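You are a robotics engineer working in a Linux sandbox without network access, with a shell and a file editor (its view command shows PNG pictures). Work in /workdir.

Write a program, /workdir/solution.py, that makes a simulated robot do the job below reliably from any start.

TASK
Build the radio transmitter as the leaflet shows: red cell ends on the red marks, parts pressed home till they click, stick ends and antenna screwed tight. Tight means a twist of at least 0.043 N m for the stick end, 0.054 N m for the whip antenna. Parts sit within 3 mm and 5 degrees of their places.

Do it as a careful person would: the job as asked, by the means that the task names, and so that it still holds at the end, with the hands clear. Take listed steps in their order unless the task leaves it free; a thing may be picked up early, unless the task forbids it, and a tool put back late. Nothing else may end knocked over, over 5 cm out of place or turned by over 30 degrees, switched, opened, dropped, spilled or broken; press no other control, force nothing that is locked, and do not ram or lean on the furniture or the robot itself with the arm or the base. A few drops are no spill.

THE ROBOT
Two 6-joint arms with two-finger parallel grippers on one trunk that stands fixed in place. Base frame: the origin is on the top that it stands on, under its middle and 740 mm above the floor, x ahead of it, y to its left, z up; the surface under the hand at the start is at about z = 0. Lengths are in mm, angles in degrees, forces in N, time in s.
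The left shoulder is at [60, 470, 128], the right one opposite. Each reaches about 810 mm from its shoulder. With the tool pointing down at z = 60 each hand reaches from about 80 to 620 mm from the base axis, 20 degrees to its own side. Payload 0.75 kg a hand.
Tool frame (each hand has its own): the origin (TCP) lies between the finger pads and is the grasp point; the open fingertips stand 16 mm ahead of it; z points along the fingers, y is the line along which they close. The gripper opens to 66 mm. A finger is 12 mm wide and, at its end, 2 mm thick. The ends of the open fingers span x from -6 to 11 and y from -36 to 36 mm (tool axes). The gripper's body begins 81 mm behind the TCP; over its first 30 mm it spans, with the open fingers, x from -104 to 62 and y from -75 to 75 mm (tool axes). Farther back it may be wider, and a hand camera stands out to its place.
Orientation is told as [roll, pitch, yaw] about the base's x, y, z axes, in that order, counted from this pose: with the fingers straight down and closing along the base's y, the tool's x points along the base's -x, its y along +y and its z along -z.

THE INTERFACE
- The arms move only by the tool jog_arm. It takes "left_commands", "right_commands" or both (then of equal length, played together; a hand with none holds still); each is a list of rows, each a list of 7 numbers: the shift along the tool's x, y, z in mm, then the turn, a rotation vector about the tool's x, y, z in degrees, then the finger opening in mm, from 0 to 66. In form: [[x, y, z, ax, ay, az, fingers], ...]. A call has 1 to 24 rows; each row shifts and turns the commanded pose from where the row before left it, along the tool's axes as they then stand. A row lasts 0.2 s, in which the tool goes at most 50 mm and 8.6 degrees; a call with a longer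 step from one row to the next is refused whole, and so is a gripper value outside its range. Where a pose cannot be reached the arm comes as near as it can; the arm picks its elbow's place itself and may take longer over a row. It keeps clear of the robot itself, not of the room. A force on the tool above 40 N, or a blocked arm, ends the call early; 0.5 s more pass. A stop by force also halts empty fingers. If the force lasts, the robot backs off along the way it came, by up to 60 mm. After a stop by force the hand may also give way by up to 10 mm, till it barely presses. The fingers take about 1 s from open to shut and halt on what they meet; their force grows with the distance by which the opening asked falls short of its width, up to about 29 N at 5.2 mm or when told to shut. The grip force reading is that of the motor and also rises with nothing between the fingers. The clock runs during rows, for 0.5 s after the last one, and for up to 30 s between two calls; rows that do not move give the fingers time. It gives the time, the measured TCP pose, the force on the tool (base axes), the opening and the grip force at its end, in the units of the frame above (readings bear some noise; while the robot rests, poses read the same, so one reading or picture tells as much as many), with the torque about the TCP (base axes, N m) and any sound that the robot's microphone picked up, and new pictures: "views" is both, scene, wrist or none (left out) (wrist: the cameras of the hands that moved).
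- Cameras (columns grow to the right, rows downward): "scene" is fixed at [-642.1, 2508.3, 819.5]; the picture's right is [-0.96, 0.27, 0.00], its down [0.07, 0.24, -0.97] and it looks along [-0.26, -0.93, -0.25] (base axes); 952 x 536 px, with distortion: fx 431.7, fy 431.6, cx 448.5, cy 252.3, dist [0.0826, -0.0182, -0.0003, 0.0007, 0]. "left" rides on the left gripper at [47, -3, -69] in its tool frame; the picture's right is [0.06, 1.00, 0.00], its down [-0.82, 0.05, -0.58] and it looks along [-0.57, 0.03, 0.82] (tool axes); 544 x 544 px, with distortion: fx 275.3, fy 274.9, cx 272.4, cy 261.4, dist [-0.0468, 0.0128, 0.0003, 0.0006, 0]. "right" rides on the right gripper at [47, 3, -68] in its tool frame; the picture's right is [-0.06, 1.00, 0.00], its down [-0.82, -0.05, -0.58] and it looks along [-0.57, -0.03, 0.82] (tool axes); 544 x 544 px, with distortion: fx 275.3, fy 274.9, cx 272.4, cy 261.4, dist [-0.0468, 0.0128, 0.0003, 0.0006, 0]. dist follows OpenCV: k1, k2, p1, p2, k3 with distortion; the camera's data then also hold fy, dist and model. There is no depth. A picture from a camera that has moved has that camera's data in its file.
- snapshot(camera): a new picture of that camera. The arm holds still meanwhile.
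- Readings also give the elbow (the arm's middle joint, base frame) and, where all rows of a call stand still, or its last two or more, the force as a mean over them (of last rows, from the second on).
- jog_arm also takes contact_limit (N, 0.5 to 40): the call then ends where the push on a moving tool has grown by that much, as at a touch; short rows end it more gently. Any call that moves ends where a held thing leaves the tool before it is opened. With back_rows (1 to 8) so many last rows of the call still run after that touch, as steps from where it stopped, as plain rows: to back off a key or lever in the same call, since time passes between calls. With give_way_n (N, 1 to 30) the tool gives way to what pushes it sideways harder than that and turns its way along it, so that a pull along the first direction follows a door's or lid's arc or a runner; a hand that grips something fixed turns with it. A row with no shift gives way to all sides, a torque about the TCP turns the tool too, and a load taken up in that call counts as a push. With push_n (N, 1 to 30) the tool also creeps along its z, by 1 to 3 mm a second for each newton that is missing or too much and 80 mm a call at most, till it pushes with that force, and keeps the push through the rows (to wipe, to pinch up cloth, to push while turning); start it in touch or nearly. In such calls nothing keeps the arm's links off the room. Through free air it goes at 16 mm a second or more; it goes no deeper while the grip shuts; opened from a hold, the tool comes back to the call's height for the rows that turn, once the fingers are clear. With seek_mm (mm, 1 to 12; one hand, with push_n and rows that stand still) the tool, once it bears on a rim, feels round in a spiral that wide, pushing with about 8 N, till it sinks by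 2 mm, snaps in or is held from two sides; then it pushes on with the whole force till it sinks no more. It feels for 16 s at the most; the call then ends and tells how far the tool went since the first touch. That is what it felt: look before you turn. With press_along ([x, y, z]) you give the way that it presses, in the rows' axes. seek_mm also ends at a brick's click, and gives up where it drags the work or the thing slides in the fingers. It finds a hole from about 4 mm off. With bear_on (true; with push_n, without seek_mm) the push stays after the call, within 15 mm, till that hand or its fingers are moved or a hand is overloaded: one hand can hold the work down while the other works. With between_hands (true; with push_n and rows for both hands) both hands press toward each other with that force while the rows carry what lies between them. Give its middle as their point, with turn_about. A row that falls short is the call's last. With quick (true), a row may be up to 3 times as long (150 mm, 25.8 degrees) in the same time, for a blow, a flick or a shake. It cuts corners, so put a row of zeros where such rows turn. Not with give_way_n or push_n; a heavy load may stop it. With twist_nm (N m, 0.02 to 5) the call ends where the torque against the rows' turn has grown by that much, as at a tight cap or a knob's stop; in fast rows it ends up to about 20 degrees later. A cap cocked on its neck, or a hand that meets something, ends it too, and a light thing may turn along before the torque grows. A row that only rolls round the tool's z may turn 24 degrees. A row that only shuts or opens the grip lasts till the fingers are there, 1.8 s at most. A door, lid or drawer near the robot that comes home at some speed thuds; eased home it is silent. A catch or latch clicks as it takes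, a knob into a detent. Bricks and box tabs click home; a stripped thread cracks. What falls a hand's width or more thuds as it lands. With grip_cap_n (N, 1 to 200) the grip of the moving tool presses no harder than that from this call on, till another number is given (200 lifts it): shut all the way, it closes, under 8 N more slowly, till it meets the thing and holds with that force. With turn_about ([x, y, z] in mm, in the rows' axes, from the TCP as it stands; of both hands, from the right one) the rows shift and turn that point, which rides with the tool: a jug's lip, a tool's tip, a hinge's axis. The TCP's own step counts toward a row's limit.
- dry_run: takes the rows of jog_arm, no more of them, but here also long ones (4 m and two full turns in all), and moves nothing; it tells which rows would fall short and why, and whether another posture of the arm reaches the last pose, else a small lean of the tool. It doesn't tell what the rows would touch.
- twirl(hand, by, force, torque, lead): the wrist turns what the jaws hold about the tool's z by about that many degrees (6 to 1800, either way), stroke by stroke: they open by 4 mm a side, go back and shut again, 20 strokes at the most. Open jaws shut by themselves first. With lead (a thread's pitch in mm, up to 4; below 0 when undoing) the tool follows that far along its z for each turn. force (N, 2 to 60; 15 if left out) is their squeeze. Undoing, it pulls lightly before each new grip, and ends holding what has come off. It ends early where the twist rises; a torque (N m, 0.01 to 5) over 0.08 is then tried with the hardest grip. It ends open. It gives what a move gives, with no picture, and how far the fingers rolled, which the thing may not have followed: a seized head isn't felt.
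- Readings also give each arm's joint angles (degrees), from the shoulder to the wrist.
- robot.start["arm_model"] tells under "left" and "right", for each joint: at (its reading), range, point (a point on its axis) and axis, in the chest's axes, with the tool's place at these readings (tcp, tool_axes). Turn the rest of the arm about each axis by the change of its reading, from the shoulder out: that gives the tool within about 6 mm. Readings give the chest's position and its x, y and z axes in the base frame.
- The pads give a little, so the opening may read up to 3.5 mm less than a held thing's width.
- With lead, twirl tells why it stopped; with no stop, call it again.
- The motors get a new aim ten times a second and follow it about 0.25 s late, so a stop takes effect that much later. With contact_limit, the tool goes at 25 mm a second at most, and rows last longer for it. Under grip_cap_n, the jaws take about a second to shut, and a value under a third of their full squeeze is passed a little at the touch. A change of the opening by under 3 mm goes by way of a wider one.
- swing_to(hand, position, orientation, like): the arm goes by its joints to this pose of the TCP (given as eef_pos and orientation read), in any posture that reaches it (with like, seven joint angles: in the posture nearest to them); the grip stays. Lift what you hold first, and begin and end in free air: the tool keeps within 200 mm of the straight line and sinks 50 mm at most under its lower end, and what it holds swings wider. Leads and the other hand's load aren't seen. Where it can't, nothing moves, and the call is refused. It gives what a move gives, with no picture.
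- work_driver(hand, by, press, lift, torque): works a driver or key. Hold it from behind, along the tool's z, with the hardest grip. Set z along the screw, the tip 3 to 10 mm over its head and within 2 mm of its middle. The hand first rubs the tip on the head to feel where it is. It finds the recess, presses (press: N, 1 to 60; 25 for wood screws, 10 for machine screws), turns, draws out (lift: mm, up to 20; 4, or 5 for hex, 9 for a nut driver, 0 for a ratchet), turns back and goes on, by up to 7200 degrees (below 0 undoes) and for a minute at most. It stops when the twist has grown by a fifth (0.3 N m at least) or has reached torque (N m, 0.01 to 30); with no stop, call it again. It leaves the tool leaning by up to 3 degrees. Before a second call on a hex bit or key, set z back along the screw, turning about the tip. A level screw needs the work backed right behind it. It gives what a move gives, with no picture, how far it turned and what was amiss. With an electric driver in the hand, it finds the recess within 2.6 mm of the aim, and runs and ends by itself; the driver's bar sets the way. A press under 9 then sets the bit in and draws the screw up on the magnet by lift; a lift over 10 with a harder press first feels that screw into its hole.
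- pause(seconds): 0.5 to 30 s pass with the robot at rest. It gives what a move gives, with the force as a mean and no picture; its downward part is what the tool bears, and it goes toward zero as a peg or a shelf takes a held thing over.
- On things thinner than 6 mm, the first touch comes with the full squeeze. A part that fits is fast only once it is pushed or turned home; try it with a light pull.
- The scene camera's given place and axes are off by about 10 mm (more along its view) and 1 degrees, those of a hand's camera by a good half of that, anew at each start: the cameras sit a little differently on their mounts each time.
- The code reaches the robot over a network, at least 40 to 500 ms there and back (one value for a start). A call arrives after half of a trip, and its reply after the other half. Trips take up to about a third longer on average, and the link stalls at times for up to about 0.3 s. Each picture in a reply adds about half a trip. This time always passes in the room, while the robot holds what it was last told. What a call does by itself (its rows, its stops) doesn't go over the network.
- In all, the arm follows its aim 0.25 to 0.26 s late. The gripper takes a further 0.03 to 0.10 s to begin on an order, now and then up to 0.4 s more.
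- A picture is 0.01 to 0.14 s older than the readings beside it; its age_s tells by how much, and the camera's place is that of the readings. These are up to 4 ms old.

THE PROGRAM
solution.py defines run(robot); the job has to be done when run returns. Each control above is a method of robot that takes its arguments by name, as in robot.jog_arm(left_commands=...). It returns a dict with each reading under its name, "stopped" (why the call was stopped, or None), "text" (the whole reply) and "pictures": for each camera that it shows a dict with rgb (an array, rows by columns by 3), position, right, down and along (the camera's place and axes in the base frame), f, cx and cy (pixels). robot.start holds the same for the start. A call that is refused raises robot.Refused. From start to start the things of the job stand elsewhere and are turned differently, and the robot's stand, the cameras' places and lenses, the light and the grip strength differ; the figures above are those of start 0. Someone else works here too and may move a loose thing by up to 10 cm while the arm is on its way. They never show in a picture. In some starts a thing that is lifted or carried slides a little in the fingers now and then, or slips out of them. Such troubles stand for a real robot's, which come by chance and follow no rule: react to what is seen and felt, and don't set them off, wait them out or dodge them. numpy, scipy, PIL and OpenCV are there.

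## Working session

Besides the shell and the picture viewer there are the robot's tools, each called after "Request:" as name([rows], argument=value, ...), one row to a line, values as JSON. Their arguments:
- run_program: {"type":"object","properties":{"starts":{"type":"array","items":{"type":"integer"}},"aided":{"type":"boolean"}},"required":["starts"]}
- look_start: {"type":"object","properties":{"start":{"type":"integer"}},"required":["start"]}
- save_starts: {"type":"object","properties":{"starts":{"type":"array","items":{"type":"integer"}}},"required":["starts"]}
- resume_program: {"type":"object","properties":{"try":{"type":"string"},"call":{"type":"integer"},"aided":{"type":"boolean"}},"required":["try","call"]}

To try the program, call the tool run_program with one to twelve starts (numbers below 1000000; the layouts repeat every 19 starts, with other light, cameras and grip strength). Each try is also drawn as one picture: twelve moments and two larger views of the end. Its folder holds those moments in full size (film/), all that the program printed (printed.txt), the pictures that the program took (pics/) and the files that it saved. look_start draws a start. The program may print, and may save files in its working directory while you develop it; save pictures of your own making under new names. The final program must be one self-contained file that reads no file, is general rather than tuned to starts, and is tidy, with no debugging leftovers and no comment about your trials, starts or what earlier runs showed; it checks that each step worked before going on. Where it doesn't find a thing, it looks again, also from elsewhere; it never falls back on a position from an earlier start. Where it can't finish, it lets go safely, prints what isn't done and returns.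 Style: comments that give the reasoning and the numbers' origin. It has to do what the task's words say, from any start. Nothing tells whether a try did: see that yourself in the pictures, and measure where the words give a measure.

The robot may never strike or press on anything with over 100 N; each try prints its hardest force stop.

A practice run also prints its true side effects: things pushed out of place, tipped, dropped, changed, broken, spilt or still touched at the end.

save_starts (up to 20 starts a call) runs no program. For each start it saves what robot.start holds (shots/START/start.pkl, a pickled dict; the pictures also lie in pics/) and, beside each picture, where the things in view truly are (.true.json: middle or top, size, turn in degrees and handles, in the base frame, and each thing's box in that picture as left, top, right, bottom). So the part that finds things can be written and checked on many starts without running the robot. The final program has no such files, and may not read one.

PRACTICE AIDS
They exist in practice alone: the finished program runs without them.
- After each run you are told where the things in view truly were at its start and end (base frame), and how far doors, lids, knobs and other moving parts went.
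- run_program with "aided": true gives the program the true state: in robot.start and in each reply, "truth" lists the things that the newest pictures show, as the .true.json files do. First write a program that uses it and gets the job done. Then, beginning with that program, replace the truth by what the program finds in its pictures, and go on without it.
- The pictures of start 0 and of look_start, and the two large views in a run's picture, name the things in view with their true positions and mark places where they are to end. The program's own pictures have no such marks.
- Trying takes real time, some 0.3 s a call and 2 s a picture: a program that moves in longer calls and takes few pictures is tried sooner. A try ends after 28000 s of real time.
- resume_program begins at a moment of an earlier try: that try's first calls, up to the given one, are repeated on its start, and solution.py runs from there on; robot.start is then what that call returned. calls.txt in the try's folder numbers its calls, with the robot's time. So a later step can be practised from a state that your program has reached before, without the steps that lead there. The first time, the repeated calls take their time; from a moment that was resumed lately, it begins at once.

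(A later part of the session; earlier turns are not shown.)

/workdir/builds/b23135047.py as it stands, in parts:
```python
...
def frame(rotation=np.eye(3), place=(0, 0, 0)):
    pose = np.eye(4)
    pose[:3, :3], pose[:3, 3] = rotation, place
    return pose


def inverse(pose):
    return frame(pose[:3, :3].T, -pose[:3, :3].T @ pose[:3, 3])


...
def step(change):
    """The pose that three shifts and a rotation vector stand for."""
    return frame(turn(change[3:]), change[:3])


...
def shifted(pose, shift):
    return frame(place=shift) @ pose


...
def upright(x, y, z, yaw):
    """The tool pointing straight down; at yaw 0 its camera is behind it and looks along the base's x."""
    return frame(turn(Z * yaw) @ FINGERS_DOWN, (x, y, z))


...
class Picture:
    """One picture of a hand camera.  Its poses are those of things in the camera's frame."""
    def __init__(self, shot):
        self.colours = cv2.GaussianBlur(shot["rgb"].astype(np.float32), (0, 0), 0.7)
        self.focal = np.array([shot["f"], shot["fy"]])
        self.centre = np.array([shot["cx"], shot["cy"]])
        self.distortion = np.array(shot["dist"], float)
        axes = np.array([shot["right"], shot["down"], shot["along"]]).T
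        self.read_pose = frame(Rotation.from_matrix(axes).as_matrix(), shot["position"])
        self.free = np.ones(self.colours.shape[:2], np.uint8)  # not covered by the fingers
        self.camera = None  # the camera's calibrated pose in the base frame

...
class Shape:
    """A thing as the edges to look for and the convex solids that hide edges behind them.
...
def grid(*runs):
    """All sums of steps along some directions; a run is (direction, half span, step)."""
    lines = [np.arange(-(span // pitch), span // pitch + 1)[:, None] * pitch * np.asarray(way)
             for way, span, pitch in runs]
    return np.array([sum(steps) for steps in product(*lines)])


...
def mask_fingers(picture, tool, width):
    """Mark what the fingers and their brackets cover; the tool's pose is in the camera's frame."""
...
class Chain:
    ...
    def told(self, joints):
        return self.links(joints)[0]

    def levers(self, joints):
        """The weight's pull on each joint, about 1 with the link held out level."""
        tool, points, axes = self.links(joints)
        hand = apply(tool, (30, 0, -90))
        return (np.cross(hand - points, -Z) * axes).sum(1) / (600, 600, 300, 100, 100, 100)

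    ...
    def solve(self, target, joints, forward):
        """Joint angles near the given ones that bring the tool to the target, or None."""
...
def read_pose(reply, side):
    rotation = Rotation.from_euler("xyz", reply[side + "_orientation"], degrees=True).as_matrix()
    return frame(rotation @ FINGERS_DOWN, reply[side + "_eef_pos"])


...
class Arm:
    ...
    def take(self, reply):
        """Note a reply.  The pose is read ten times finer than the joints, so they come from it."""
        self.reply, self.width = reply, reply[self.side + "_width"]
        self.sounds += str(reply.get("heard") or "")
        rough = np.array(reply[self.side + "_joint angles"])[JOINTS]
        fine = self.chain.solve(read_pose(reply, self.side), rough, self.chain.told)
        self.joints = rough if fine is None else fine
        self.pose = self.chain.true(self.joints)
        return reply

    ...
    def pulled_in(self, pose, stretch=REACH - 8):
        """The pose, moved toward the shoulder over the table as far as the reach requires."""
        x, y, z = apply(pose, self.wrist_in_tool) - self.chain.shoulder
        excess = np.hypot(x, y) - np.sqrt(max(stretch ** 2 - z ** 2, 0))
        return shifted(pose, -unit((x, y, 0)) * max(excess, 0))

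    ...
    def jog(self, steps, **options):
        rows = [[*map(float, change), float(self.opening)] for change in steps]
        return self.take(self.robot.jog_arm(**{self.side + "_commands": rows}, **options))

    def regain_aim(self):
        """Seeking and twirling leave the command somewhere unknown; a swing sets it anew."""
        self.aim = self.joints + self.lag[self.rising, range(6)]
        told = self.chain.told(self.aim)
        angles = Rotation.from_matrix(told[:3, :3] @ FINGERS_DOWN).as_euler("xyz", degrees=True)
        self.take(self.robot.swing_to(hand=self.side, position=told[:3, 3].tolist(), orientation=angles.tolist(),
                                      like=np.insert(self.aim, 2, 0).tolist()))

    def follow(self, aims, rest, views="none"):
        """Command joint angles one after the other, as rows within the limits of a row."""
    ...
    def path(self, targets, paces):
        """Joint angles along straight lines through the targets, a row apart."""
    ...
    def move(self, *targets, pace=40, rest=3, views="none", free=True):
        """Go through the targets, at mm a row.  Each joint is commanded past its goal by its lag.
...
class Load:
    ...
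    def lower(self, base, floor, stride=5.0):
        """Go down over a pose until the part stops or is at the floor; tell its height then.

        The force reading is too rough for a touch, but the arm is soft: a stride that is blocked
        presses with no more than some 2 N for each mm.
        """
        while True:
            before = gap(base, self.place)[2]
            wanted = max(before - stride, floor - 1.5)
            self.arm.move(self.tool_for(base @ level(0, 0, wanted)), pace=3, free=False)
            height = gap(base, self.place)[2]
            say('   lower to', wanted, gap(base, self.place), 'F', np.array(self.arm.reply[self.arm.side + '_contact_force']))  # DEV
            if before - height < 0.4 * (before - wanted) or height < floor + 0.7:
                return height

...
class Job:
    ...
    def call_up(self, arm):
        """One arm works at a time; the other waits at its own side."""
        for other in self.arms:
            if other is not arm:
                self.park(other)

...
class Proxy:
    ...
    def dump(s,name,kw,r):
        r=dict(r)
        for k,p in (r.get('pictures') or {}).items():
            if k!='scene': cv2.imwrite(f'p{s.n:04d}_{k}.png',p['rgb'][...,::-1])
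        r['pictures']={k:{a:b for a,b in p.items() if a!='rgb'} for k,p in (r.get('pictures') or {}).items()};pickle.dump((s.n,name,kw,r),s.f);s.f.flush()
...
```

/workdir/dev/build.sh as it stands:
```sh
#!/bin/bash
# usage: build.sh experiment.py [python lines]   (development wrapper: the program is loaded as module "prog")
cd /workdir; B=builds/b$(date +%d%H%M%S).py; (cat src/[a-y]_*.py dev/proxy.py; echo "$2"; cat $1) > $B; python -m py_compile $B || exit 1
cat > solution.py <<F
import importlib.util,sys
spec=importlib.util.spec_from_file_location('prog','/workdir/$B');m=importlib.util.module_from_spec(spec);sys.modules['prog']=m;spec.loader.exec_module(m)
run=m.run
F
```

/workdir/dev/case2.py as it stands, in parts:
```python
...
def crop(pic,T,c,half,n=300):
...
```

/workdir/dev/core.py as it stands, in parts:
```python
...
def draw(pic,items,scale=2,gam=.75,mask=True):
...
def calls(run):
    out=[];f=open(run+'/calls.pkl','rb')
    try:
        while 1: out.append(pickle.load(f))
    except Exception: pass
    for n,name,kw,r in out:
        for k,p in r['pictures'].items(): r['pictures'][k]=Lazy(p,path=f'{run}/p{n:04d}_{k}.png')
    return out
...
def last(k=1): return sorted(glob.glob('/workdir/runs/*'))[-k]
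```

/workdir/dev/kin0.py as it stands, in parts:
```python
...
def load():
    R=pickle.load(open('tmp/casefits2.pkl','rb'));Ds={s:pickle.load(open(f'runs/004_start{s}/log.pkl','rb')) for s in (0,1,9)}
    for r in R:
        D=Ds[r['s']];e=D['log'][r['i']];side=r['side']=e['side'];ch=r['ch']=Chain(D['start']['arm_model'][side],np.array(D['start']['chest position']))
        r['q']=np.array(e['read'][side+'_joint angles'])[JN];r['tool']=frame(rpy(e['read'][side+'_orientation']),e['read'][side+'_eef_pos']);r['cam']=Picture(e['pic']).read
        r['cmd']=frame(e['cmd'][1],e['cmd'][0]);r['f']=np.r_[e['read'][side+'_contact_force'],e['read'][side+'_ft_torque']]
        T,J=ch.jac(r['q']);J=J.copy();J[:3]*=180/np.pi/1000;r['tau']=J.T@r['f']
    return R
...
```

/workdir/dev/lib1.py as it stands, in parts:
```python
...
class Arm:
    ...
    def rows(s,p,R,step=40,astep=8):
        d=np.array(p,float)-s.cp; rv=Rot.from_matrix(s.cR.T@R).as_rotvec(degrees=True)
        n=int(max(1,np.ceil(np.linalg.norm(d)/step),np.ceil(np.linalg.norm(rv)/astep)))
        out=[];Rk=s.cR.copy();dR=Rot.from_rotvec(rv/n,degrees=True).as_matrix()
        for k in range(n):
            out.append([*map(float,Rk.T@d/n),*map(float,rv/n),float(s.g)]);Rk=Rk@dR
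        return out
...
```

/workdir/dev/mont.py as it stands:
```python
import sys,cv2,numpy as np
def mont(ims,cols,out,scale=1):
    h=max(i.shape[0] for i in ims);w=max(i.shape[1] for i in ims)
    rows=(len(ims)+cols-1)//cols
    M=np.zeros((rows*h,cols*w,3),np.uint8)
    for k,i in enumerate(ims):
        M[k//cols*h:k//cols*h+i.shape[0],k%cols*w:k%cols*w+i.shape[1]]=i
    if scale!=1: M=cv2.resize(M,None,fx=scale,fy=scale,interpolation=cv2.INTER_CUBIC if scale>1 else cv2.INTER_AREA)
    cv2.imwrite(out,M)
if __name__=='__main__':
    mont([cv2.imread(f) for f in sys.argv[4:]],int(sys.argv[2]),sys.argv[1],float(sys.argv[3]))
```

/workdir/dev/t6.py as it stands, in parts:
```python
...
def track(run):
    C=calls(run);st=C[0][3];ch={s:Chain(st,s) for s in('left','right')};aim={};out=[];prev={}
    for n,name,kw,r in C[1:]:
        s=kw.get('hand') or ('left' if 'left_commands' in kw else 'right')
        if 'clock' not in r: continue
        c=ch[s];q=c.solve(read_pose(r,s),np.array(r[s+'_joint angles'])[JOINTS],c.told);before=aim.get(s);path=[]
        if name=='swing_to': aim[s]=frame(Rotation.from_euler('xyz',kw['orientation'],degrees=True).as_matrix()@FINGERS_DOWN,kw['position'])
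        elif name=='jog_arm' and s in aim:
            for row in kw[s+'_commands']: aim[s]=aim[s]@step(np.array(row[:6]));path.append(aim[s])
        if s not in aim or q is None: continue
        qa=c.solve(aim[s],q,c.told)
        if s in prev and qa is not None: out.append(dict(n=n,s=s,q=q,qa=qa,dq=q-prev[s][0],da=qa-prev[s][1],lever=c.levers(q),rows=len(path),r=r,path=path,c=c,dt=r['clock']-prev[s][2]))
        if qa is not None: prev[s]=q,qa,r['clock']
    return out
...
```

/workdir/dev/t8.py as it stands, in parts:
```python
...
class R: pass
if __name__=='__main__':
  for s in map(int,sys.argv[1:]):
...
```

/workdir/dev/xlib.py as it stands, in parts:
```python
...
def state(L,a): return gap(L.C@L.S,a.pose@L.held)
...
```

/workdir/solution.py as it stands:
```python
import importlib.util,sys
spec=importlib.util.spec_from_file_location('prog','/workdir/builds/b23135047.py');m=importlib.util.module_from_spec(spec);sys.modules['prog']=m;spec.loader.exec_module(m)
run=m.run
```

View /workdir/tmp/a.png

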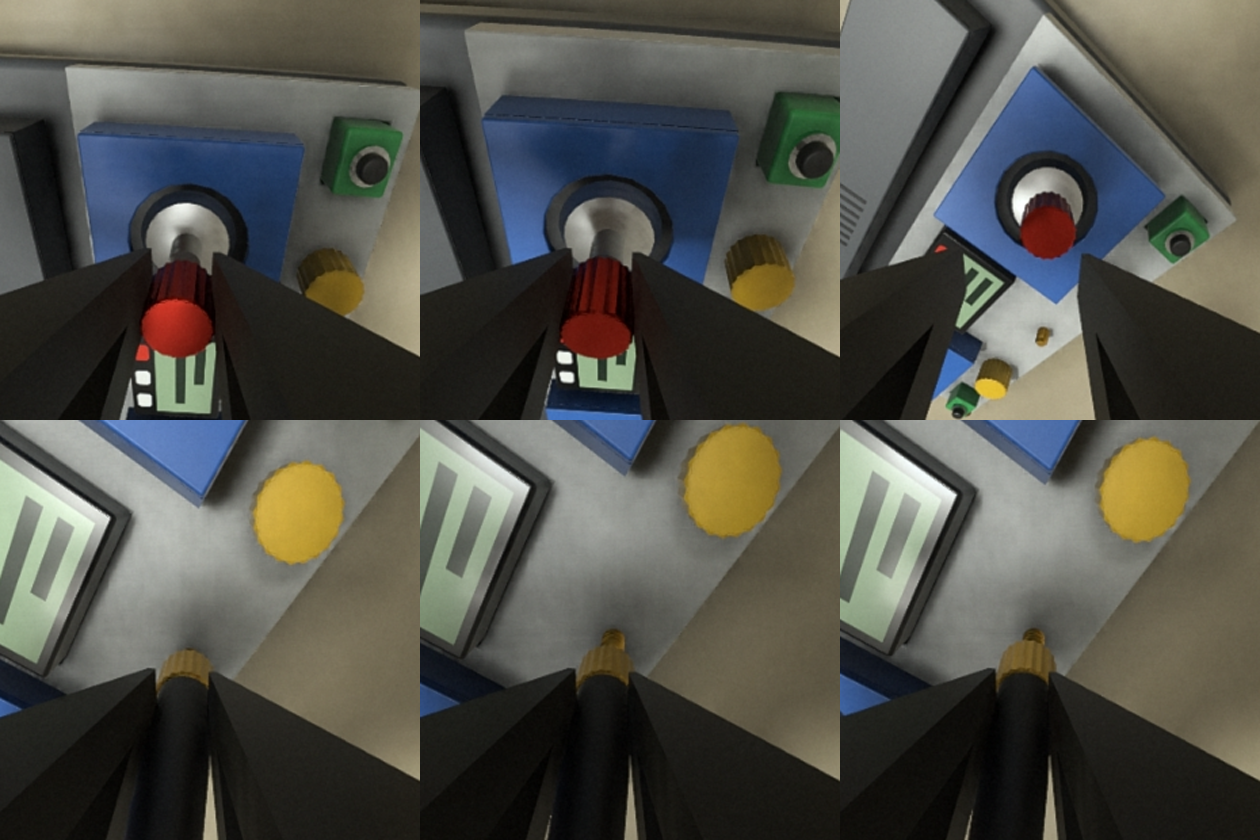

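```bash
cd /workdir; grep -E "held" runs/015_start0/log.txt | sed -E 's/change \[[^]]*\] vs ideal//; s/ +/ /g; s/\[ /[/g; s/^\[([0-9]+) [0-9]+s\]/\1/' | awk '$1>=144' | cut -c1-90; python - <<'E'
import sys;sys.path.insert(0,'/workdir/dev')
from core import *
import types;m=types.ModuleType('prog');m.__dict__.update(globals());sys.modules['prog']=m
n,A,case,truth=pickle.load(open('/workdir/runs/008_start0/state.pkl','rb'))
for k in A: print(A[k][0].errors)
E
```

```text
144 held 0.78 74.53 [-0.42 -0.11 -0.18 0.04 -0.02 -0.3 ] w 16.30
145 held 0.60 56.93 [-1.4 0.02 -1.41 -0.01 1.13 -0.5 ] w 16.30
146 held 0.61 57.99 [-1.9 0.07 -2.08 -0.03 1.66 -0.67] w 16.30
147 held 0.55 51.28 [-1.92 0.19 -1.94 -0.09 1.89 -0.87] w 16.30
150 held 0.54 51.00 [-1.57 0.25 -1.87 -0.1 -1.32 -0.95] w 16.30
152 held 0.59 55.20 [-1.2 0.11 -1.9 -0.03 -3.13 -0.67] w 16.30
153 held 0.61 57.21 [-1.41 0.12 -2.24 -0.03 -2.99 -0.78] w 16.30
156 held 0.40 37.76 [-0.58 0.18 -1.92 -0.04 -5.5 -1.05] w 16.30
158 held 0.59 54.54 [-0.7 0.03 -1.87 0.02 -7.59 -0.54] w 16.30
159 held 0.64 58.91 [-0.74 -0.06 -1.72 0.04 -7.36 -0.38] w 16.30
160 held 0.59 54.31 [-0.71 -0.04 -1.66 0.03 -7.36 -0.35] w 16.30
164 held 0.55 51.28 [2.61 0.12 -1.18 -0.05 -16.55 -0.06] w 16.30
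166 held 0.64 59.98 [2.9 -0.04 2.5 0. -16.12 0.03] w 16.30
167 held 0.61 57.62 [2.88 -0.03 2.44 0. -16.13 0.02] w 16.30
168 held 0.58 54.29 [2.87 -0.03 2.43 -0. -16.12 0.02] w 16.30
169 * jog_arm stopped in row 3 (right hand): it sank and bears again, or is held from two 
187 held 0.75 95.04 [0.71 0.03 0.99 -0.01 -1.13 0.18] w 16.30
188 held 0.68 85.63 [0.83 0.08 1.18 -0.03 -1.39 0.32] w 16.30
189 held 0.62 78.52 [0.84 0.03 1.19 -0.01 -1.39 0.22] w 16.30
190 held 0.67 84.06 [0.86 0.09 1.24 -0.04 -1.46 0.27] w 16.30
191 held 0.68 85.60 [0.8 0.04 1.13 -0.02 -1.3 0.25] w 16.30
209 held 0.56 70.63 [1.1 -0.75 -1.32 0.38 -0.02 0.41] w 28.20
210 held 0.77 101.00 [-8.34 -0.21 -7.31 0.19 0.91 0.13] w 28.20
211 held 0.65 83.85 [-8.91 -0.23 -7.5 0.27 0.87 0.14] w 28.20
212 held 0.63 83.44 [-9.18 -0.22 -7.49 0.3 0.73 0.16] w 28.20
213 held 0.67 88.88 [-9.21 -0.2 -7.55 0.38 0.76 0.14] w 28.20
229 held 0.81 171.53 [0. 0.15 0.01 -0.26 -0.2 0.27] w 38.90
230 held 0.68 144.35 [-0.02 0.04 -0.15 -0.37 -0.16 0.19] w 38.90
231 held 0.81 170.29 [-0.05 0.09 -0.09 -0.3 -0.1 0.1 ] w 38.90
232 held 0.63 133.05 [-0.07 0.06 -0.13 -0.33 -0.07 0.16] w 38.90
247 held 0.83 174.11 [0.1 -0. 0.54 -0.01 -0.17 0.02] w 38.90
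248 held 0.66 136.67 [0.16 0.34 0.37 -0.14 -0.23 0. ] w 38.90
249 held 0.71 147.64 [0.25 -0.04 0.67 -0.73 -0.36 0.14] w 38.90
250 held 0.65 135.97 [0.26 -0.21 0.77 -0.95 -0.37 0.14] w 38.90
251 held 0.65 134.72 [0.19 0.43 0.37 -0.19 -0.27 0. ] w 38.90
267 held 0.74 193.40 [-0.28 0.03 0.38 0.1 0.31 -0.24] w 51.20
268 held 0.66 172.53 [-0.27 0.06 0.42 0.23 0.24 -0.24] w 51.20
269 held 0.60 157.16 [-0.24 0.1 0.45 0.24 0.23 -0.25] w 51.20
270 held 0.61 158.17 [-0.23 0.09 0.46 0.19 0.16 -0.24] w 51.20
286 held 0.64 116.17 [0.43 -0.12 -3.3 -0.35 0.09 -0.4 ] w 51.20
287 held 0.60 116.71 [0.63 -0.07 -3.62 -0.18 1.2 -0.23] w 51.20
288 held 0.51 99.88 [0.67 -0.08 -3.69 -0.18 1.08 -0.24] w 51.20
289 held 0.47 92.15 [0.65 -0.07 -3.65 -0.15 1.14 -0.19] w 51.20
308 held 0.98 28.33 [-1.18 0.72 3.26 -0.07 -0.1 0. ] w 12.50
309 held 0.94 26.44 [-1.09 0.7 2.95 -1.78 -2.31 0. ] w 12.50
310 held 1.00 28.66 [-1.27 0.76 2.72 -1.89 -1.93 -0.01] w 12.50
313 held 0.98 28.41 [-0.76 0.43 3.07 -3.89 -5.24 -0.03] w 12.50
315 held 0.94 27.08 [-0.66 0.37 3.05 -4.5 -5.95 -0.04] w 12.50
318 held 0.98 27.19 [-0.12 0.09 3.52 -6.76 -9.29 -0.08] w 12.20
320 held 0.78 21.29 [0.33 -0.29 4.08 -7.1 -9.86 -0.09] w 12.20
[-0.05 -0.09 -0.28 -0.03 -1.54  4.    0.04  0.04 -0.86 -0.19  0.25  0.    0.   -0.14 -0.01 -0.02 -0.01  0.    6.31 -0.78 16.73 -0.09 -0.31  0.04]
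[  0.23   0.18  -0.31  -0.5   -2.1   -0.76  -0.04  -0.03  -0.37  -0.2   -0.22   0.     0.    -0.01  -0.05  -0.    -0.06   0.    -5.33   1.38 -10.25   0.13  -0.08   0.1 ]
```

```bash
cd /workdir/dev; cat > see.py <<'E'
from core import *
import types;_m=types.ModuleType('prog');_m.__dict__.update(globals());sys.modules['prog']=_m
KINDS={k.name:k for k in LEAFLET}
def fits(run):
    out=[];f=open(run+'/fits.pkl','rb')
    try:
        while 1: out.append(pickle.load(f))
    except Exception: return out
def show(run,ns,crop=(0,400,0,544),scale=1.1,cols=3,dots=True):
    C={c[0]:c for c in calls(run)};F=fits(run);ims=[]
    for n in ns:
        side=[k for k in C[n][3]['pictures'] if k!='scene'][0];pic=Picture(C[n][3]['pictures'][side]);items=[]
        for m,tag,sd,what,T,mount,w in [f[:7] for f in F if f[0]==n and f[1] in('case','held','pick','left')]:
            if mount is not None: mask_fingers(pic,inverse(mount),w)
            if tag=='case':
                sh=Shape(2.).add(CASE,np.eye(4))
                for k,P in what: sh.add(KINDS[k].shape,P)
                for _,h in items: sh.add(_,inverse(T)@h,edges=False)
            else: sh=KINDS[what].shape
            items.append((sh,T))
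        im=draw(pic,items if dots else [],3,mask=False);im=im[crop[0]*3:crop[1]*3,crop[2]*3:crop[3]*3];im=cv2.resize(im,None,fx=scale/3,fy=scale/3,interpolation=cv2.INTER_AREA);cv2.putText(im,str(n),(5,22),0,.8,(0,0,255),2);ims.append(im)
    mont(ims,cols,'/workdir/tmp/a.png')
if __name__=='__main__':
    import argparse;p=argparse.ArgumentParser();p.add_argument('n',nargs='+',type=int);p.add_argument('-r',default=last());p.add_argument('-c',default='0,400,0,544');p.add_argument('-s',type=float,default=.8);p.add_argument('-k',type=int,default=3);p.add_argument('-p',action='store_true');a=p.parse_args()
    show(a.r if '/' in a.r else glob.glob('/workdir/runs/'+a.r+'*')[0],a.n,tuple(map(int,a.c.split(','))),a.s,a.k,not a.p)
E
python see.py -r 015 209 210 222 147 164 286 -s .85
```

```text
(no output)
```

View /workdir/tmp/a.png

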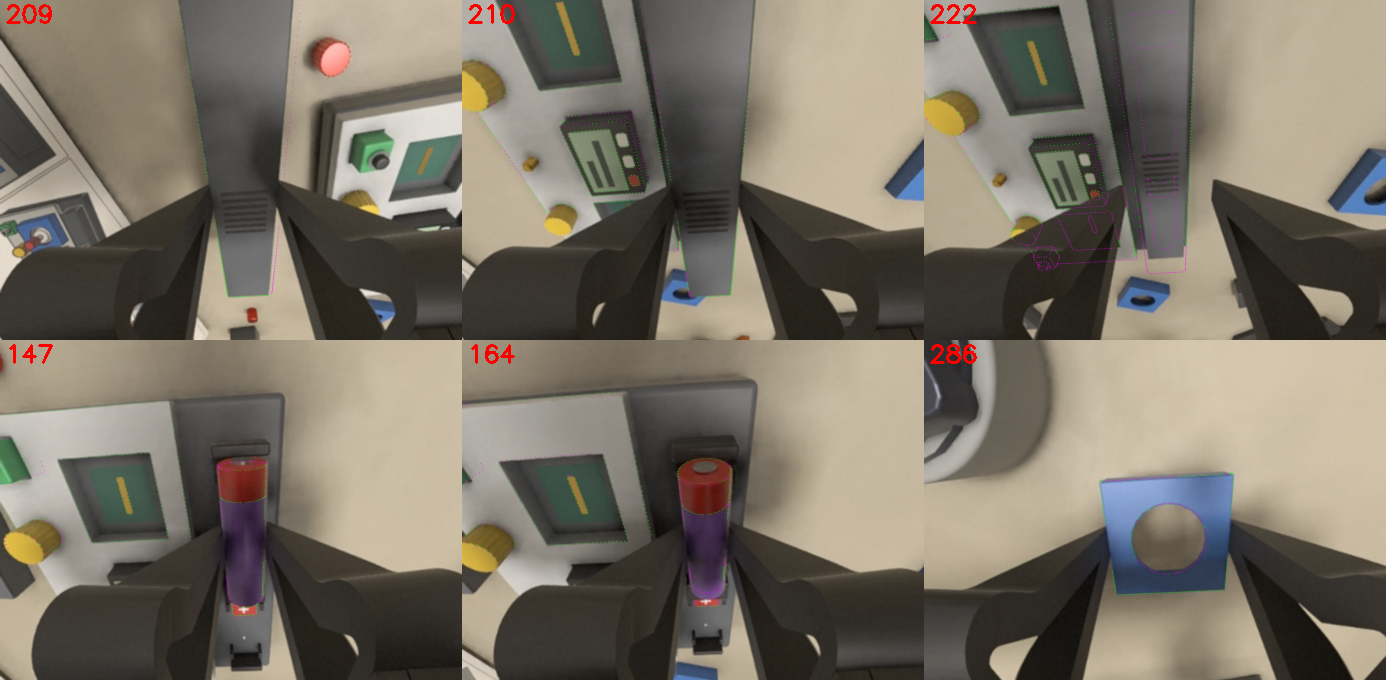

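```bash
cd /workdir/dev; grep -E "   part|   down" ../runs/015_start0/log.txt | sed -E 's/ +/ /g; s/\[ /[/g; s/^\[([0-9]+) [0-9]+s\]/\1/' | awk '$1>=136' | paste - - | cut -c1-120; cat > t9.py <<'E'
from see import *
import matplotlib;matplotlib.use('Agg');import matplotlib.pyplot as plt
n,A,case,truth=pickle.load(open('/workdir/runs/008_start0/state.pkl','rb'))
C=calls('/workdir/runs/015_start0');cmd={k:A[k][0].told(A[k][2]) for k in A};aim={k:A[k][2] for k in A};q={};rows=[]
def J(r,s): c=A[s][0];return c.solve(read_pose(r,s),np.array(r[s+'_joint angles'])[JOINTS],c.told)
for s in A: q[s]=J(C[0][3],s)
for n,name,kw,r in C[1:]:
    s=kw.get('hand') or ('left' if 'left_commands' in kw else 'right');c=A[s][0];q1=J(r,s);tr=[aim[s]]
    if name=='swing_to': cmd[s]=frame(Rotation.from_euler('xyz',kw['orientation'],degrees=True).as_matrix()@FINGERS_DOWN,kw['position']);aim[s]=c.solve(cmd[s],q1,c.told);q[s]=q1;continue
    R=np.array(kw[s+'_commands'])
    for row in R:
        cmd[s]=cmd[s]@step(row[:6]);x=c.solve(cmd[s],tr[-1],c.told);tr.append(x if x is not None else tr[-1])
    tr=np.array(tr);aim[s]=tr[-1];d=np.diff(tr,axis=0)
    if len(R)>3 and not R[-3:,:6].any() and 'push_n' not in kw:
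        last=np.array([d[np.flatnonzero(np.abs(d[:,j])>1e-3)[-1],j] if (np.abs(d[:,j])>1e-3).any() else 0 for j in range(6)])
        rows.append((n,s,aim[s]-q1,q1-q[s],last,c.levers(q1),np.array(r[s+'_contact_force']),q1,len(R)))
    q[s]=q1
pickle.dump(rows,open('/workdir/tmp/lag.pkl','wb'))
import re
contact={int(m.group(1)) for l in open('/workdir/runs/015_start0/log.txt') if (m:=re.match(r'\[(\d+) ',l)) and re.search('press|lower|peck',l)}
f,ax=plt.subplots(2,6,figsize=(18,7))
for k,s in enumerate(A):
    X_=[x for x in rows if x[1]==s and x[0] not in contact and x[0]-1 not in contact]
    for j in range(6):
        L=np.array([(x[5][j] if j in(1,2,4) else x[5][1],x[2][j],x[3][j],x[4][j]) for x in X_]);m=np.abs(L[:,2])>.05
        ax[k,j].scatter(L[m,0],L[m,1],c=np.log10(np.abs(L[m,3])+1e-3),s=14,cmap='jet',vmin=-1.5,vmax=.5);ax[k,j].set_title(f'{s} j{j+1}');ax[k,j].grid()
plt.tight_layout();plt.savefig('/workdir/tmp/a.png',dpi=80)
E
python t9.py
```

```text
137 part 0.75 71.52 [0.17 1.32 -0.81 -0. 0.7 0.03]	142 down [0.95 0.29 0.22]
179 part 0.96 110.25 [-0.1 0.23 -0.96 -0. 0.39 0.34]	185 down [0.55 0.7 0.15]
202 part 0.69 98.38 [8.4 1.05 7.43 0.01 -0.13 -0.3 ]	207 down [0.49 1. 0.12]
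224 part 0.93 152.21 [-0.38 -0.57 0.63 0.2 -0.03 0.17]	227 down [0.42 0.5 0.59]
242 part 0.97 169.74 [-0.08 0.15 1.01 -0.18 -0.06 0.25]	245 down [0.24 0.15 0.16]
262 part 0.87 199.80 [0.1 -0.09 0.08 -0.01 -0.15 -0.07]	265 down [0.13 0.06 0.31]
280 part 0.91 144.06 [-1.06 -1.44 0.84 0.05 -0.28 0.02]	284 down [0.67 0.77 0.2 ]
299 part 0.95 35.10 [-0.48 -0.42 0.36 0. 0.02 0. ]	306 down [1.79 2.34 0.33]Traceback (most recent call last):
  File "/workdir/dev/t9.py", line 2, in <module>
    import matplotlib;matplotlib.use('Agg');import matplotlib.pyplot as plt
    ^^^^^^^^^^^^^^^^^
ModuleNotFoundError: No module named 'matplotlib'
```

View /workdir/tmp/a.png

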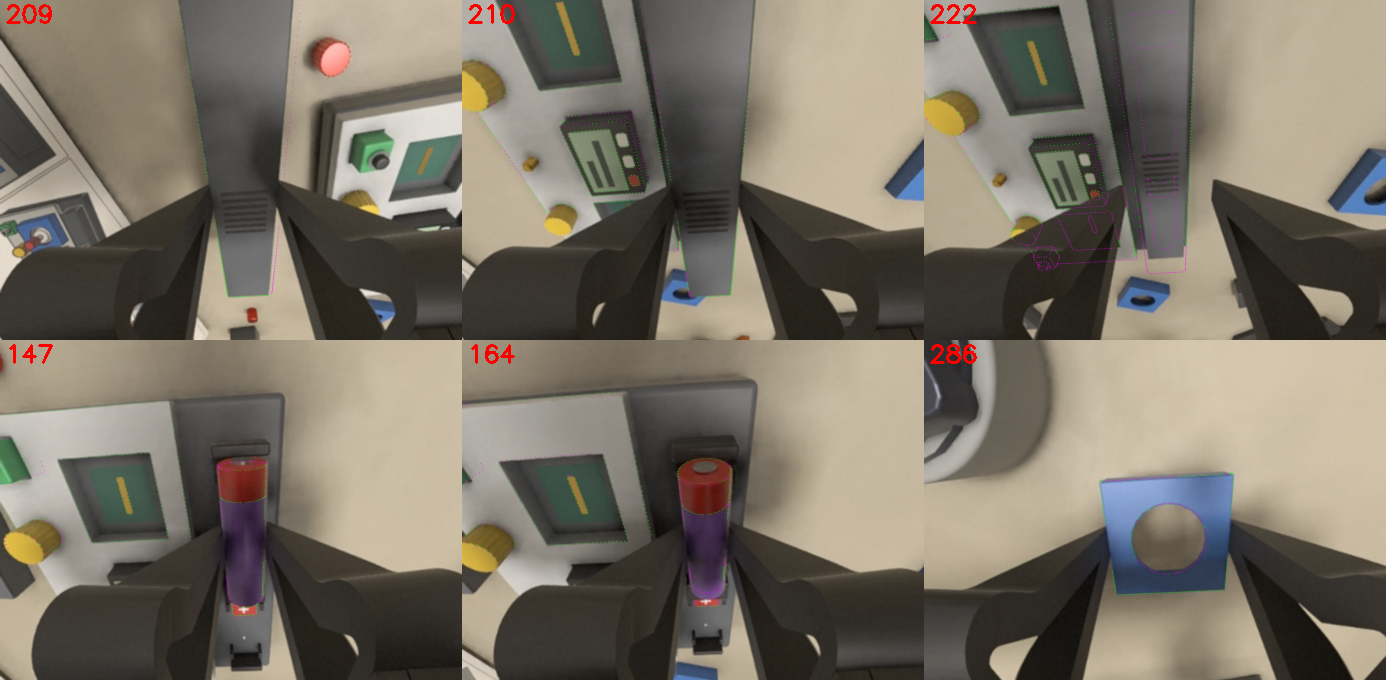

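```bash
cd /workdir/dev; sed -i '/matplotlib/d; /^f,ax=/,$d' t9.py; cat >> t9.py <<'E'
for s in A:
    X_=[x for x in rows if x[1]==s and x[0] not in contact and x[0]-1 not in contact]
    for j in range(6):
        L=np.array([(x[5][1],x[5][j],x[2][j],x[3][j],x[4][j],x[8]) for x in X_])
        for sg in(-1,1):
          o=''
          for name,m in(('far',np.abs(L[:,3])>3),('mid',(np.abs(L[:,3])<=3)&(np.abs(L[:,3])>.4)),('small',(np.abs(L[:,3])<=.4)&(np.abs(L[:,3])>.05))):
            m=m&(np.sign(L[:,4])==sg)&((np.sign(L[:,3])==sg)|(name=='far'))
            if m.sum()<3: o+=' | %-34s'%name;continue
            B=np.c_[np.ones(m.sum()),L[m,0]-.8];w=np.linalg.lstsq(B,L[m,2],rcond=None)[0];o+=' | %s n%2d %5.2f%+5.2f*lv sd %.2f/%.2f'%(name,m.sum(),*w,L[m,2].std(),(B@w-L[m,2]).std())
          print(s[0],j+1,'%+d'%sg,o)
print([ (x[0],round(x[2][1],2),round(x[3][1],2),round(x[5][1],2)) for x in rows if 53<x[0]<66 or 222<x[0]<234 or 242<x[0]<253])
E
python t9.py | sed 's/np.float64//g'
```

```text
l 1 -1  | far n10  0.06-0.04*lv sd 0.17/0.17 | mid n 3 -0.09+1.08*lv sd 0.09/0.06 | small n 9 -0.17+0.18*lv sd 0.09/0.09
l 1 +1  | far                                | mid                                | small n19  0.17-0.17*lv sd 0.11/0.11
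l 2 -1  | far n 8 -2.58-2.11*lv sd 0.33/0.11 | mid n 6 -2.84-1.03*lv sd 0.21/0.20 | small n 7 -2.55+0.98*lv sd 0.12/0.11
l 2 +1  | far n15 -0.49-1.15*lv sd 0.28/0.22 | mid n20 -0.56-0.91*lv sd 0.23/0.19 | small n 5 -0.56-1.34*lv sd 0.21/0.17
l 3 -1  | far n12 -0.70-0.42*lv sd 0.31/0.30 | mid                                | small n 3 -0.63+4.14*lv sd 0.31/0.29
l 3 +1  | far n17 -0.06+0.08*lv sd 0.26/0.26 | mid n21  0.04-0.43*lv sd 0.32/0.31 | small n10  0.02-0.46*lv sd 0.24/0.23
l 4 -1  | far                                | mid n 3 -6.28-130.29*lv sd 0.09/0.04 | small n16 -0.05-0.23*lv sd 0.15/0.14
l 4 +1  | far n 4 -0.02-1.18*lv sd 0.09/0.06 | mid n 6  0.01+0.23*lv sd 0.17/0.17 | small n15  0.18+0.27*lv sd 0.12/0.11
l 5 -1  | far n22 -0.15+0.33*lv sd 0.20/0.19 | mid n23 -0.25+0.49*lv sd 0.32/0.31 | small n 3 -0.26+6.47*lv sd 0.21/0.01
l 5 +1  | far n13  0.04+0.49*lv sd 0.29/0.28 | mid                                | small                             
l 6 -1  | far n10  0.10+0.21*lv sd 0.27/0.27 | mid n 7  0.05-1.66*lv sd 0.24/0.16 | small n 5 -0.23-5.36*lv sd 0.16/0.11
l 6 +1  | far n 4  0.03-1.29*lv sd 0.20/0.14 | mid n10  0.17+0.34*lv sd 0.15/0.14 | small n 9  0.28-0.18*lv sd 0.14/0.14
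r 1 -1  | far                                | mid n 5 -0.14-0.91*lv sd 0.22/0.10 | small n13 -0.12+0.31*lv sd 0.09/0.09
r 1 +1  | far n14  0.12-0.10*lv sd 0.10/0.10 | mid                                | small n15  0.16-0.10*lv sd 0.08/0.08
r 2 -1  | far n 4 -2.61-2.78*lv sd 0.61/0.04 | mid n15 -2.67-0.48*lv sd 0.20/0.19 | small n 7 -2.53+0.61*lv sd 0.22/0.22
r 2 +1  | far n13 -0.20-0.28*lv sd 0.27/0.27 | mid n24 -0.28-0.64*lv sd 0.22/0.18 | small n 9 -0.36-0.46*lv sd 0.14/0.13
r 3 -1  | far n16 -1.10-1.29*lv sd 0.43/0.38 | mid n 6 -0.82-1.78*lv sd 0.30/0.26 | small                             
r 3 +1  | far n19 -0.15-0.34*lv sd 0.44/0.44 | mid n22 -0.13-0.47*lv sd 0.25/0.23 | small n 6 -0.04+0.05*lv sd 0.12/0.12
r 4 -1  | far                                | mid n10 -0.03-0.86*lv sd 0.20/0.13 | small n 9  0.03-0.15*lv sd 0.08/0.08
r 4 +1  | far n 6  0.18-0.29*lv sd 0.11/0.09 | mid n 7  0.17+0.23*lv sd 0.07/0.05 | small n13  0.15+0.05*lv sd 0.09/0.09
r 5 -1  | far n22 -0.02+0.53*lv sd 0.31/0.29 | mid n21 -0.13+0.14*lv sd 0.21/0.21 | small n 6  0.07-3.20*lv sd 0.12/0.09
r 5 +1  | far n14  0.42+0.16*lv sd 0.23/0.23 | mid n 4  0.15+2.26*lv sd 0.30/0.22 | small                             
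r 6 -1  | far n 8 -0.09-0.04*lv sd 0.16/0.16 | mid n 9  0.02-0.69*lv sd 0.20/0.16 | small n12 -0.24+0.04*lv sd 0.16/0.16
r 6 +1  | far n 6  0.14-0.71*lv sd 0.19/0.17 | mid n12  0.22+0.41*lv sd 0.16/0.14 | small n 7  0.22+0.23*lv sd 0.07/0.06
[(55, (-0.21), (38.87), (0.63)), (56, (-0.17), (1.98), (0.63)), (57, (-0.22), (1.77), (0.63)), (58, (-0.18), (0.24), (0.63)), (60, (-2.17), (-3.61), (0.63)), (61, (0.08), (29.53), (0.88)), (62, (-0.38), (0.75), (0.89)), (63, (-3.01), (-1.89), (0.88)), (64, (-0.25), (1.39), (0.88)), (65, (-0.77), (-1.24), (0.88)), (224, (-0.05), (13.1), (0.37)), (225, (0.05), (1.36), (0.37)), (226, (0.21), (4.92), (0.37)), (227, (-0.07), (0.9), (0.37)), (229, (-1.56), (-9.24), (0.37)), (230, (-0.93), (62.27), (0.89)), (231, (-2.42), (-0.08), (0.89)), (232, (-2.76), (0.02), (0.89)), (233, (-0.94), (-0.05), (0.89)), (243, (-0.6), (0.49), (0.72)), (244, (-0.51), (2.84), (0.72)), (245, (-0.59), (0.41), (0.72)), (247, (-2.5), (-4.98), (0.72)), (248, (-0.67), (-0.1), (0.71)), (249, (-0.82), (0.76), (0.71)), (250, (-2.77), (-0.38), (0.71)), (251, (-2.46), (-0.09), (0.71)), (252, (-0.5), (0.65), (0.71))]
```

```bash
cd /workdir/dev; cat > t10.py <<'E'
from core import *
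rows=pickle.load(open('/workdir/tmp/lag.pkl','rb'))
for x in rows:
    if 111<x[0]<117 or 127<x[0]<133 or 144<x[0]<162 or 179<x[0]<193 or 247<x[0]<253 or 299<x[0]<311:
        print(x[0],x[1][0],' |'.join('%6.2f%s%5.2f'%(np.clip(x[3][j],-9,9),'+' if x[4][j]>0 else '-' if x[4][j]<0 else '.',x[2][j]) for j in range(6)))
E
python t10.py
```

```text
112 r   9.00+ 0.30 |  9.00+-0.01 | -9.00+-0.96 |  2.02+ 0.16 |  9.00- 0.47 | -9.00- 0.10
113 r   0.17+ 0.22 |  0.76+-0.52 |  0.92+ 0.05 |  0.02. 0.14 | -1.68--0.23 | -0.08. 0.18
114 r  -0.02--0.13 | -0.05--2.25 |  0.22--1.20 |  0.08+ 0.17 |  0.04+ 0.54 |  0.05. 0.13
115 r  -0.17--0.08 | -0.02--2.38 | -0.06+ 0.17 |  0.20+ 0.20 |  0.09--0.56 | -0.02. 0.15
116 r  -0.02+ 0.29 | -0.03+-0.31 |  1.40+-0.29 |  0.35+-0.06 | -2.03- 0.06 | -0.68- 0.43
128 r   9.00+ 0.02 |  8.07+ 0.25 | -9.00--2.01 |  6.66+ 0.03 |  7.53- 0.35 | -9.00--0.03
129 r   0.01. 0.01 |  2.94+-0.16 | -2.05--1.49 | -0.58--0.17 |  1.00+ 0.59 |  0.70+ 0.35
130 r  -0.02+ 0.14 |  1.30+ 0.09 | -3.27--1.89 | -0.09.-0.08 |  2.67+ 0.84 |  0.03. 0.32
131 r   0.07+ 0.10 |  0.89+-0.41 | -1.38--0.90 | -0.01+ 0.21 |  1.09+ 0.22 |  0.09- 0.23
132 r   0.02+ 0.11 | -0.73--2.26 |  2.04+-0.25 |  0.10. 0.11 | -1.42- 0.06 | -0.02+ 0.25
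145 r  -5.45+-0.03 |  7.79+-0.29 | -9.00+-0.48 |  0.02. 0.11 |  7.77- 0.28 | -9.00--0.21
146 r   0.03--0.19 |  1.18+-0.27 | -0.10--0.39 | -0.52--0.09 |  0.02--0.04 | -0.47- 0.01
147 r  -0.02--0.20 |  0.19+-0.11 |  0.06--1.13 | -0.30--0.05 | -0.07+ 0.66 |  0.22+ 0.18
148 r   0.03+ 0.03 |  0.69+-0.25 | -0.19+-0.46 | -0.31- 0.11 |  0.37--0.32 | -0.31- 0.08
149 r   0.02. 0.01 |  0.02+ 0.06 |  0.21+-0.05 | -0.02+ 0.33 | -0.90--0.38 |  0.01. 0.06
152 r  -0.05+-0.28 | -0.11+-2.47 |  0.85+-0.39 | -0.00+ 0.35 | -0.95- 0.13 | -0.16. 0.04
153 r  -0.54--0.19 | -0.98--2.74 |  2.21+-0.18 |  1.32+ 0.18 | -2.50--0.02 | -0.33--0.02
154 r   0.08+ 0.00 |  0.06+-0.12 |  0.95+-0.52 | -0.36- 0.20 | -0.96- 0.23 |  0.14+-0.16
155 r   0.04.-0.04 | -0.06+ 0.32 |  0.42+-0.37 | -0.00+ 0.48 | -0.81- 0.09 |  0.02--0.28
158 r  -0.02.-0.19 |  0.30+-0.26 |  0.80+-0.60 |  0.07. 0.09 | -1.18- 0.23 | -0.11--0.28
159 r  -0.40--0.30 | -1.34--2.76 |  2.17+-0.17 |  1.12+ 0.29 | -2.75--0.04 | -1.01--0.16
160 r  -0.10--0.25 | -0.06+-2.58 |  0.19+-0.29 |  0.04. 0.25 | -0.24. 0.20 |  0.17+ 0.20
161 r   0.03+ 0.02 |  0.47+-0.47 |  0.18+ 0.08 |  0.01. 0.25 | -0.44--0.17 |  0.08. 0.12
180 l   0.46+ 0.08 |  1.84+-0.38 |  0.90+-0.31 | -0.22--0.09 | -2.74--0.06 |  0.67+ 0.04
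181 l  -0.01- 0.02 |  1.19+-0.40 |  1.35+-0.44 | -0.05.-0.04 | -2.65- 0.10 | -0.59--0.09
182 l   0.01--0.08 |  0.40+-0.60 | -0.01+-0.34 |  0.05+ 0.06 | -0.03--0.18 | -0.47- 0.14
183 l   0.02--0.18 | -0.06--2.63 |  0.14+-0.42 |  0.10+ 0.03 | -0.32--0.07 |  0.15+ 0.13
184 l  -0.06--0.23 | -0.03--2.62 | -0.01--0.42 | -0.00. 0.04 |  0.05--0.16 | -0.05. 0.18
185 l  -0.07--0.22 | -0.06--2.56 | -0.02--0.45 | -0.01. 0.04 |  0.07.-0.23 |  0.04. 0.14
187 l  -0.05+ 0.21 | -3.33--2.51 | -2.63--1.31 | -0.16--0.38 |  6.24+ 0.28 |  1.08+ 0.32
188 l  -9.00- 0.03 | -9.00+-0.09 |  9.00+-0.73 | -4.68+ 0.07 | -9.00- 0.10 |  9.00- 0.15
189 l   0.11+ 0.25 |  1.99+-0.58 |  0.12+-0.07 |  0.01+ 0.17 | -1.66--0.11 | -0.26- 0.19
190 l   0.03. 0.21 | -0.31--2.50 |  0.85+-0.44 |  0.54+-0.19 | -0.45- 0.13 | -0.21. 0.40
191 l   0.05+ 0.25 |  0.07+-0.51 | -0.12--1.21 | -0.59--0.16 | -0.09+ 0.40 |  0.08+ 0.56
192 l  -0.06- 0.03 |  0.54+-0.60 |  0.41+-0.41 |  0.19+-0.04 | -0.86- 0.11 |  0.35+ 0.45
248 l   9.00- 0.26 | -0.10+-0.67 |  4.25+-0.09 |  9.00+-0.01 | -3.29--0.10 | -9.00- 0.77
249 l   0.16+ 0.43 |  0.76+-0.82 |  1.38+ 0.13 |  0.12--0.07 | -2.16--0.57 | -0.04+ 0.41
250 l   0.17+ 0.34 | -0.38--2.77 |  1.08+ 0.14 |  0.16+ 0.11 | -1.48--0.53 |  0.00- 0.31
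251 l   0.27+ 0.15 | -0.09+-2.46 | -0.32--0.94 |  0.30+-0.01 | -0.33.-0.20 | -0.34- 0.24
252 l   0.02. 0.13 |  0.65+-0.50 | -0.04+ 0.13 | -0.69+ 0.06 |  0.20--0.34 |  0.42- 0.44
300 l  -0.01--0.18 |  1.61+-0.68 |  1.54+ 0.48 | -0.01. 0.30 | -2.75--0.56 |  0.01+-0.02
301 l  -0.34--0.08 |  0.00--2.56 |  0.43+ 0.33 |  0.19. 0.11 | -0.33--0.51 | -0.60- 0.37
302 l  -0.03+ 0.22 |  1.12+-0.73 |  0.62+ 0.62 | -0.11--0.04 | -1.84--0.75 |  0.02+ 0.29
303 l  -0.00+ 0.27 |  0.24+-0.73 |  0.51+ 0.52 | -0.00.-0.04 | -0.75--0.62 |  0.00+ 0.56
304 l   0.20+ 0.11 |  0.07--2.69 | -0.17--0.47 | -0.29. 0.25 |  0.10+-0.23 |  0.91+-0.08
305 l  -0.07--0.17 | -0.07--2.63 |  0.15+ 0.50 |  0.32+ 0.22 |  0.22.-0.45 | -0.29- 0.01
306 l  -0.05--0.18 | -0.06.-2.57 |  0.34- 0.16 | -0.11- 0.01 | -0.38--0.50 | -0.10--0.12
308 l  -0.03--0.18 | -2.38--3.19 | -4.18- 0.03 |  0.12+ 0.38 |  6.96+-0.66 | -0.22--0.14
309 l   9.00+ 0.13 | -8.63+-0.61 |  6.95+-0.19 |  0.32+ 0.17 |  1.23- 0.06 | -9.00- 0.07
310 l  -0.89--0.21 | -0.51--2.77 |  3.15+ 0.14 |  1.81+ 0.32 | -4.57--0.29 | -1.20--0.07
```

```bash
cd /workdir; cat > dev/x5.py <<'E'
def run(robot):
    robot=Proxy(robot);job=Job(robot);rng=np.random.default_rng(0);out=[]
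    for a in job.arms:
        job.call_up(a);sg=np.sign(a.chain.shoulder[1])
        for r,b in((560,-40),(480,-55),(330,-60)):
            T=upright(60+r*np.cos(np.radians(b)),sg*(470+r*np.sin(np.radians(b))),125,rng.uniform(-90,90));a.move(a.pulled_in(shifted(T,Z*30)),T)
            for name,D,n in(('w1',np.array([0,0,0,1,1.2,1.2]),2),('w2',np.array([0,0,0,1.5,2,2]),3),('all',np.array([.7,-3,-1.5,1,1.5,1.2]),3)):
                for k in range(5):
                    aim=a.aim+rng.normal(0,.15,6)*(D!=0);q=a.joints
                    a.follow([aim+D,aim+D]+[aim+D*(1-(i+1)/n) for i in range(n)],3);out.append((a.side,r,name,aim-a.joints,a.joints-q))
            for k in range(3):
                q=a.joints;aim=a.aim+np.array([0,.5,0,0,0,0]);a.follow([(a.aim+aim)/2,aim],3);out.append((a.side,r,'j2',aim-a.joints,a.joints-q))
    pickle.dump(out,open('w.pkl','wb'))
E
dev/build.sh dev/x5.py
```

```text
(no output)
```

Request:
run_program(starts=[0,3], aided=true)

```text
start 0: the program ran to its end; ended at 248 s after 119 calls; force stops 0; side effects: none; picture: runs/017_start0/film.png
truly, at the start (base frame, mm): transmitter case middle [334.0, 50.0, 20.0], turned -90.0 degrees; stick gimbal middle [489.0, 283.0, 23.0], turned -86.0 degrees; screen module middle [235.0, 196.0, 11.0], turned -81.0 degrees; gimbal bezel middle [310.0, 246.0, 8.0], turned 152.0 degrees; stick end middle [468.0, 207.0, 8.0], turned -179.0 degrees; button module middle [211.0, -307.0, 14.0], turned 172.0 degrees; trim wheel middle [507.0, -55.0, 8.0], turned 178.0 degrees; round cell middle [102.0, -30.0, 9.0], turned -158.0 degrees; gimbal bezel middle [98.0, 92.0, 8.0], turned -10.0 degrees; stick end middle [393.0, -71.0, 8.0], turned -162.0 degrees; button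 module middle [364.0, -212.0, 14.0], turned -86.0 degrees; trim wheel middle [437.0, -215.0, 8.0], turned -92.0 degrees; round cell middle [219.0, -5.0, 9.0], turned -114.0 degrees; battery cover middle [444.0, -28.0, 11.0], turned -97.0 degrees; whip antenna middle [490.0, -190.0, 48.0], turned -90.0 degrees; drone battery middle [290.0, -280.0, 11.0], turned -84.0 degrees
truly, at the end (base frame, mm): transmitter case middle [334.0, 50.0, 20.0], turned -90.0 degrees; stick gimbal middle [489.0, 283.0, 23.0], turned -86.0 degrees; screen module middle [235.0, 196.0, 11.0], turned -81.0 degrees; gimbal bezel middle [310.0, 246.0, 8.0], turned 152.0 degrees; stick end middle [468.0, 207.0, 8.0], turned -179.0 degrees; button module middle [211.0, -307.0, 14.0], turned 172.0 degrees; trim wheel middle [507.0, -55.0, 8.0], turned 178.0 degrees; round cell middle [102.0, -30.0, 9.0], turned -158.0 degrees; gimbal bezel middle [98.0, 92.0, 8.0], turned -10.0 degrees; stick end middle [393.0, -71.0, 8.0], turned -162.0 degrees; button module middle [364.0, -212.0, 14.0], turned -86.0 degrees; trim wheel middle [437.0, -215.0, 8.0], turned -92.0 degrees; round cell middle [219.0, -5.0, 9.0], turned -114.0 degrees; battery cover middle [444.0, -28.0, 11.0], turned -97.0 degrees; whip antenna middle [490.0, -190.0, 48.0], turned -90.0 degrees; drone battery middle [290.0, -280.0, 11.0], turned -84.0 degrees

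start 3: the program ran to its end; ended at 284 s after 119 calls; force stops 0; side effects: none; picture: runs/017_start3/film.png
truly, at the start (base frame, mm): transmitter case middle [353.0, 31.0, 20.0], turned -90.0 degrees; stick gimbal middle [211.0, 83.0, 23.0], turned 157.0 degrees; stick gimbal middle [290.0, 183.0, 23.0], turned 62.0 degrees; screen module middle [180.0, 167.0, 11.0], turned 176.0 degrees; gimbal bezel middle [431.0, 238.0, 8.0], turned -20.0 degrees; stick end middle [448.0, -238.0, 8.0], turned 142.0 degrees; button module middle [475.0, -98.0, 14.0], turned 90.0 degrees; trim wheel middle [216.0, -114.0, 8.0], turned 93.0 degrees; round cell middle [414.0, -127.0, 9.0], turned 165.0 degrees; gimbal bezel middle [157.0, 274.0, 8.0], turned -35.0 degrees; stick end middle [242.0, -13.0, 8.0], turned -147.0 degrees; button module middle [453.0, -61.0, 14.0], turned -96.0 degrees; trim wheel middle [176.0, -68.0, 8.0], turned -47.0 degrees; round cell middle [378.0, -188.0, 9.0], turned 162.0 degrees; battery cover middle [482.0, 57.0, 11.0], turned 100.0 degrees; whip antenna middle [490.0, -190.0, 48.0], turned -90.0 degrees
truly, at the end (base frame, mm): transmitter case middle [353.0, 31.0, 20.0], turned -90.0 degrees; stick gimbal middle [211.0, 83.0, 23.0], turned 157.0 degrees; stick gimbal middle [290.0, 183.0, 23.0], turned 62.0 degrees; screen module middle [180.0, 167.0, 11.0], turned 176.0 degrees; gimbal bezel middle [431.0, 238.0, 8.0], turned -20.0 degrees; stick end middle [448.0, -238.0, 8.0], turned 142.0 degrees; button module middle [475.0, -98.0, 14.0], turned 90.0 degrees; trim wheel middle [216.0, -114.0, 8.0], turned 93.0 degrees; round cell middle [414.0, -127.0, 9.0], turned 165.0 degrees; gimbal bezel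 middle [157.0, 274.0, 8.0], turned -35.0 degrees; stick end middle [242.0, -13.0, 8.0], turned -147.0 degrees; button module middle [453.0, -61.0, 14.0], turned -96.0 degrees; trim wheel middle [176.0, -68.0, 8.0], turned -47.0 degrees; round cell middle [378.0, -188.0, 9.0], turned 162.0 degrees; battery cover middle [482.0, 57.0, 11.0], turned 100.0 degrees; whip antenna middle [490.0, -190.0, 48.0], turned -90.0 degrees
```

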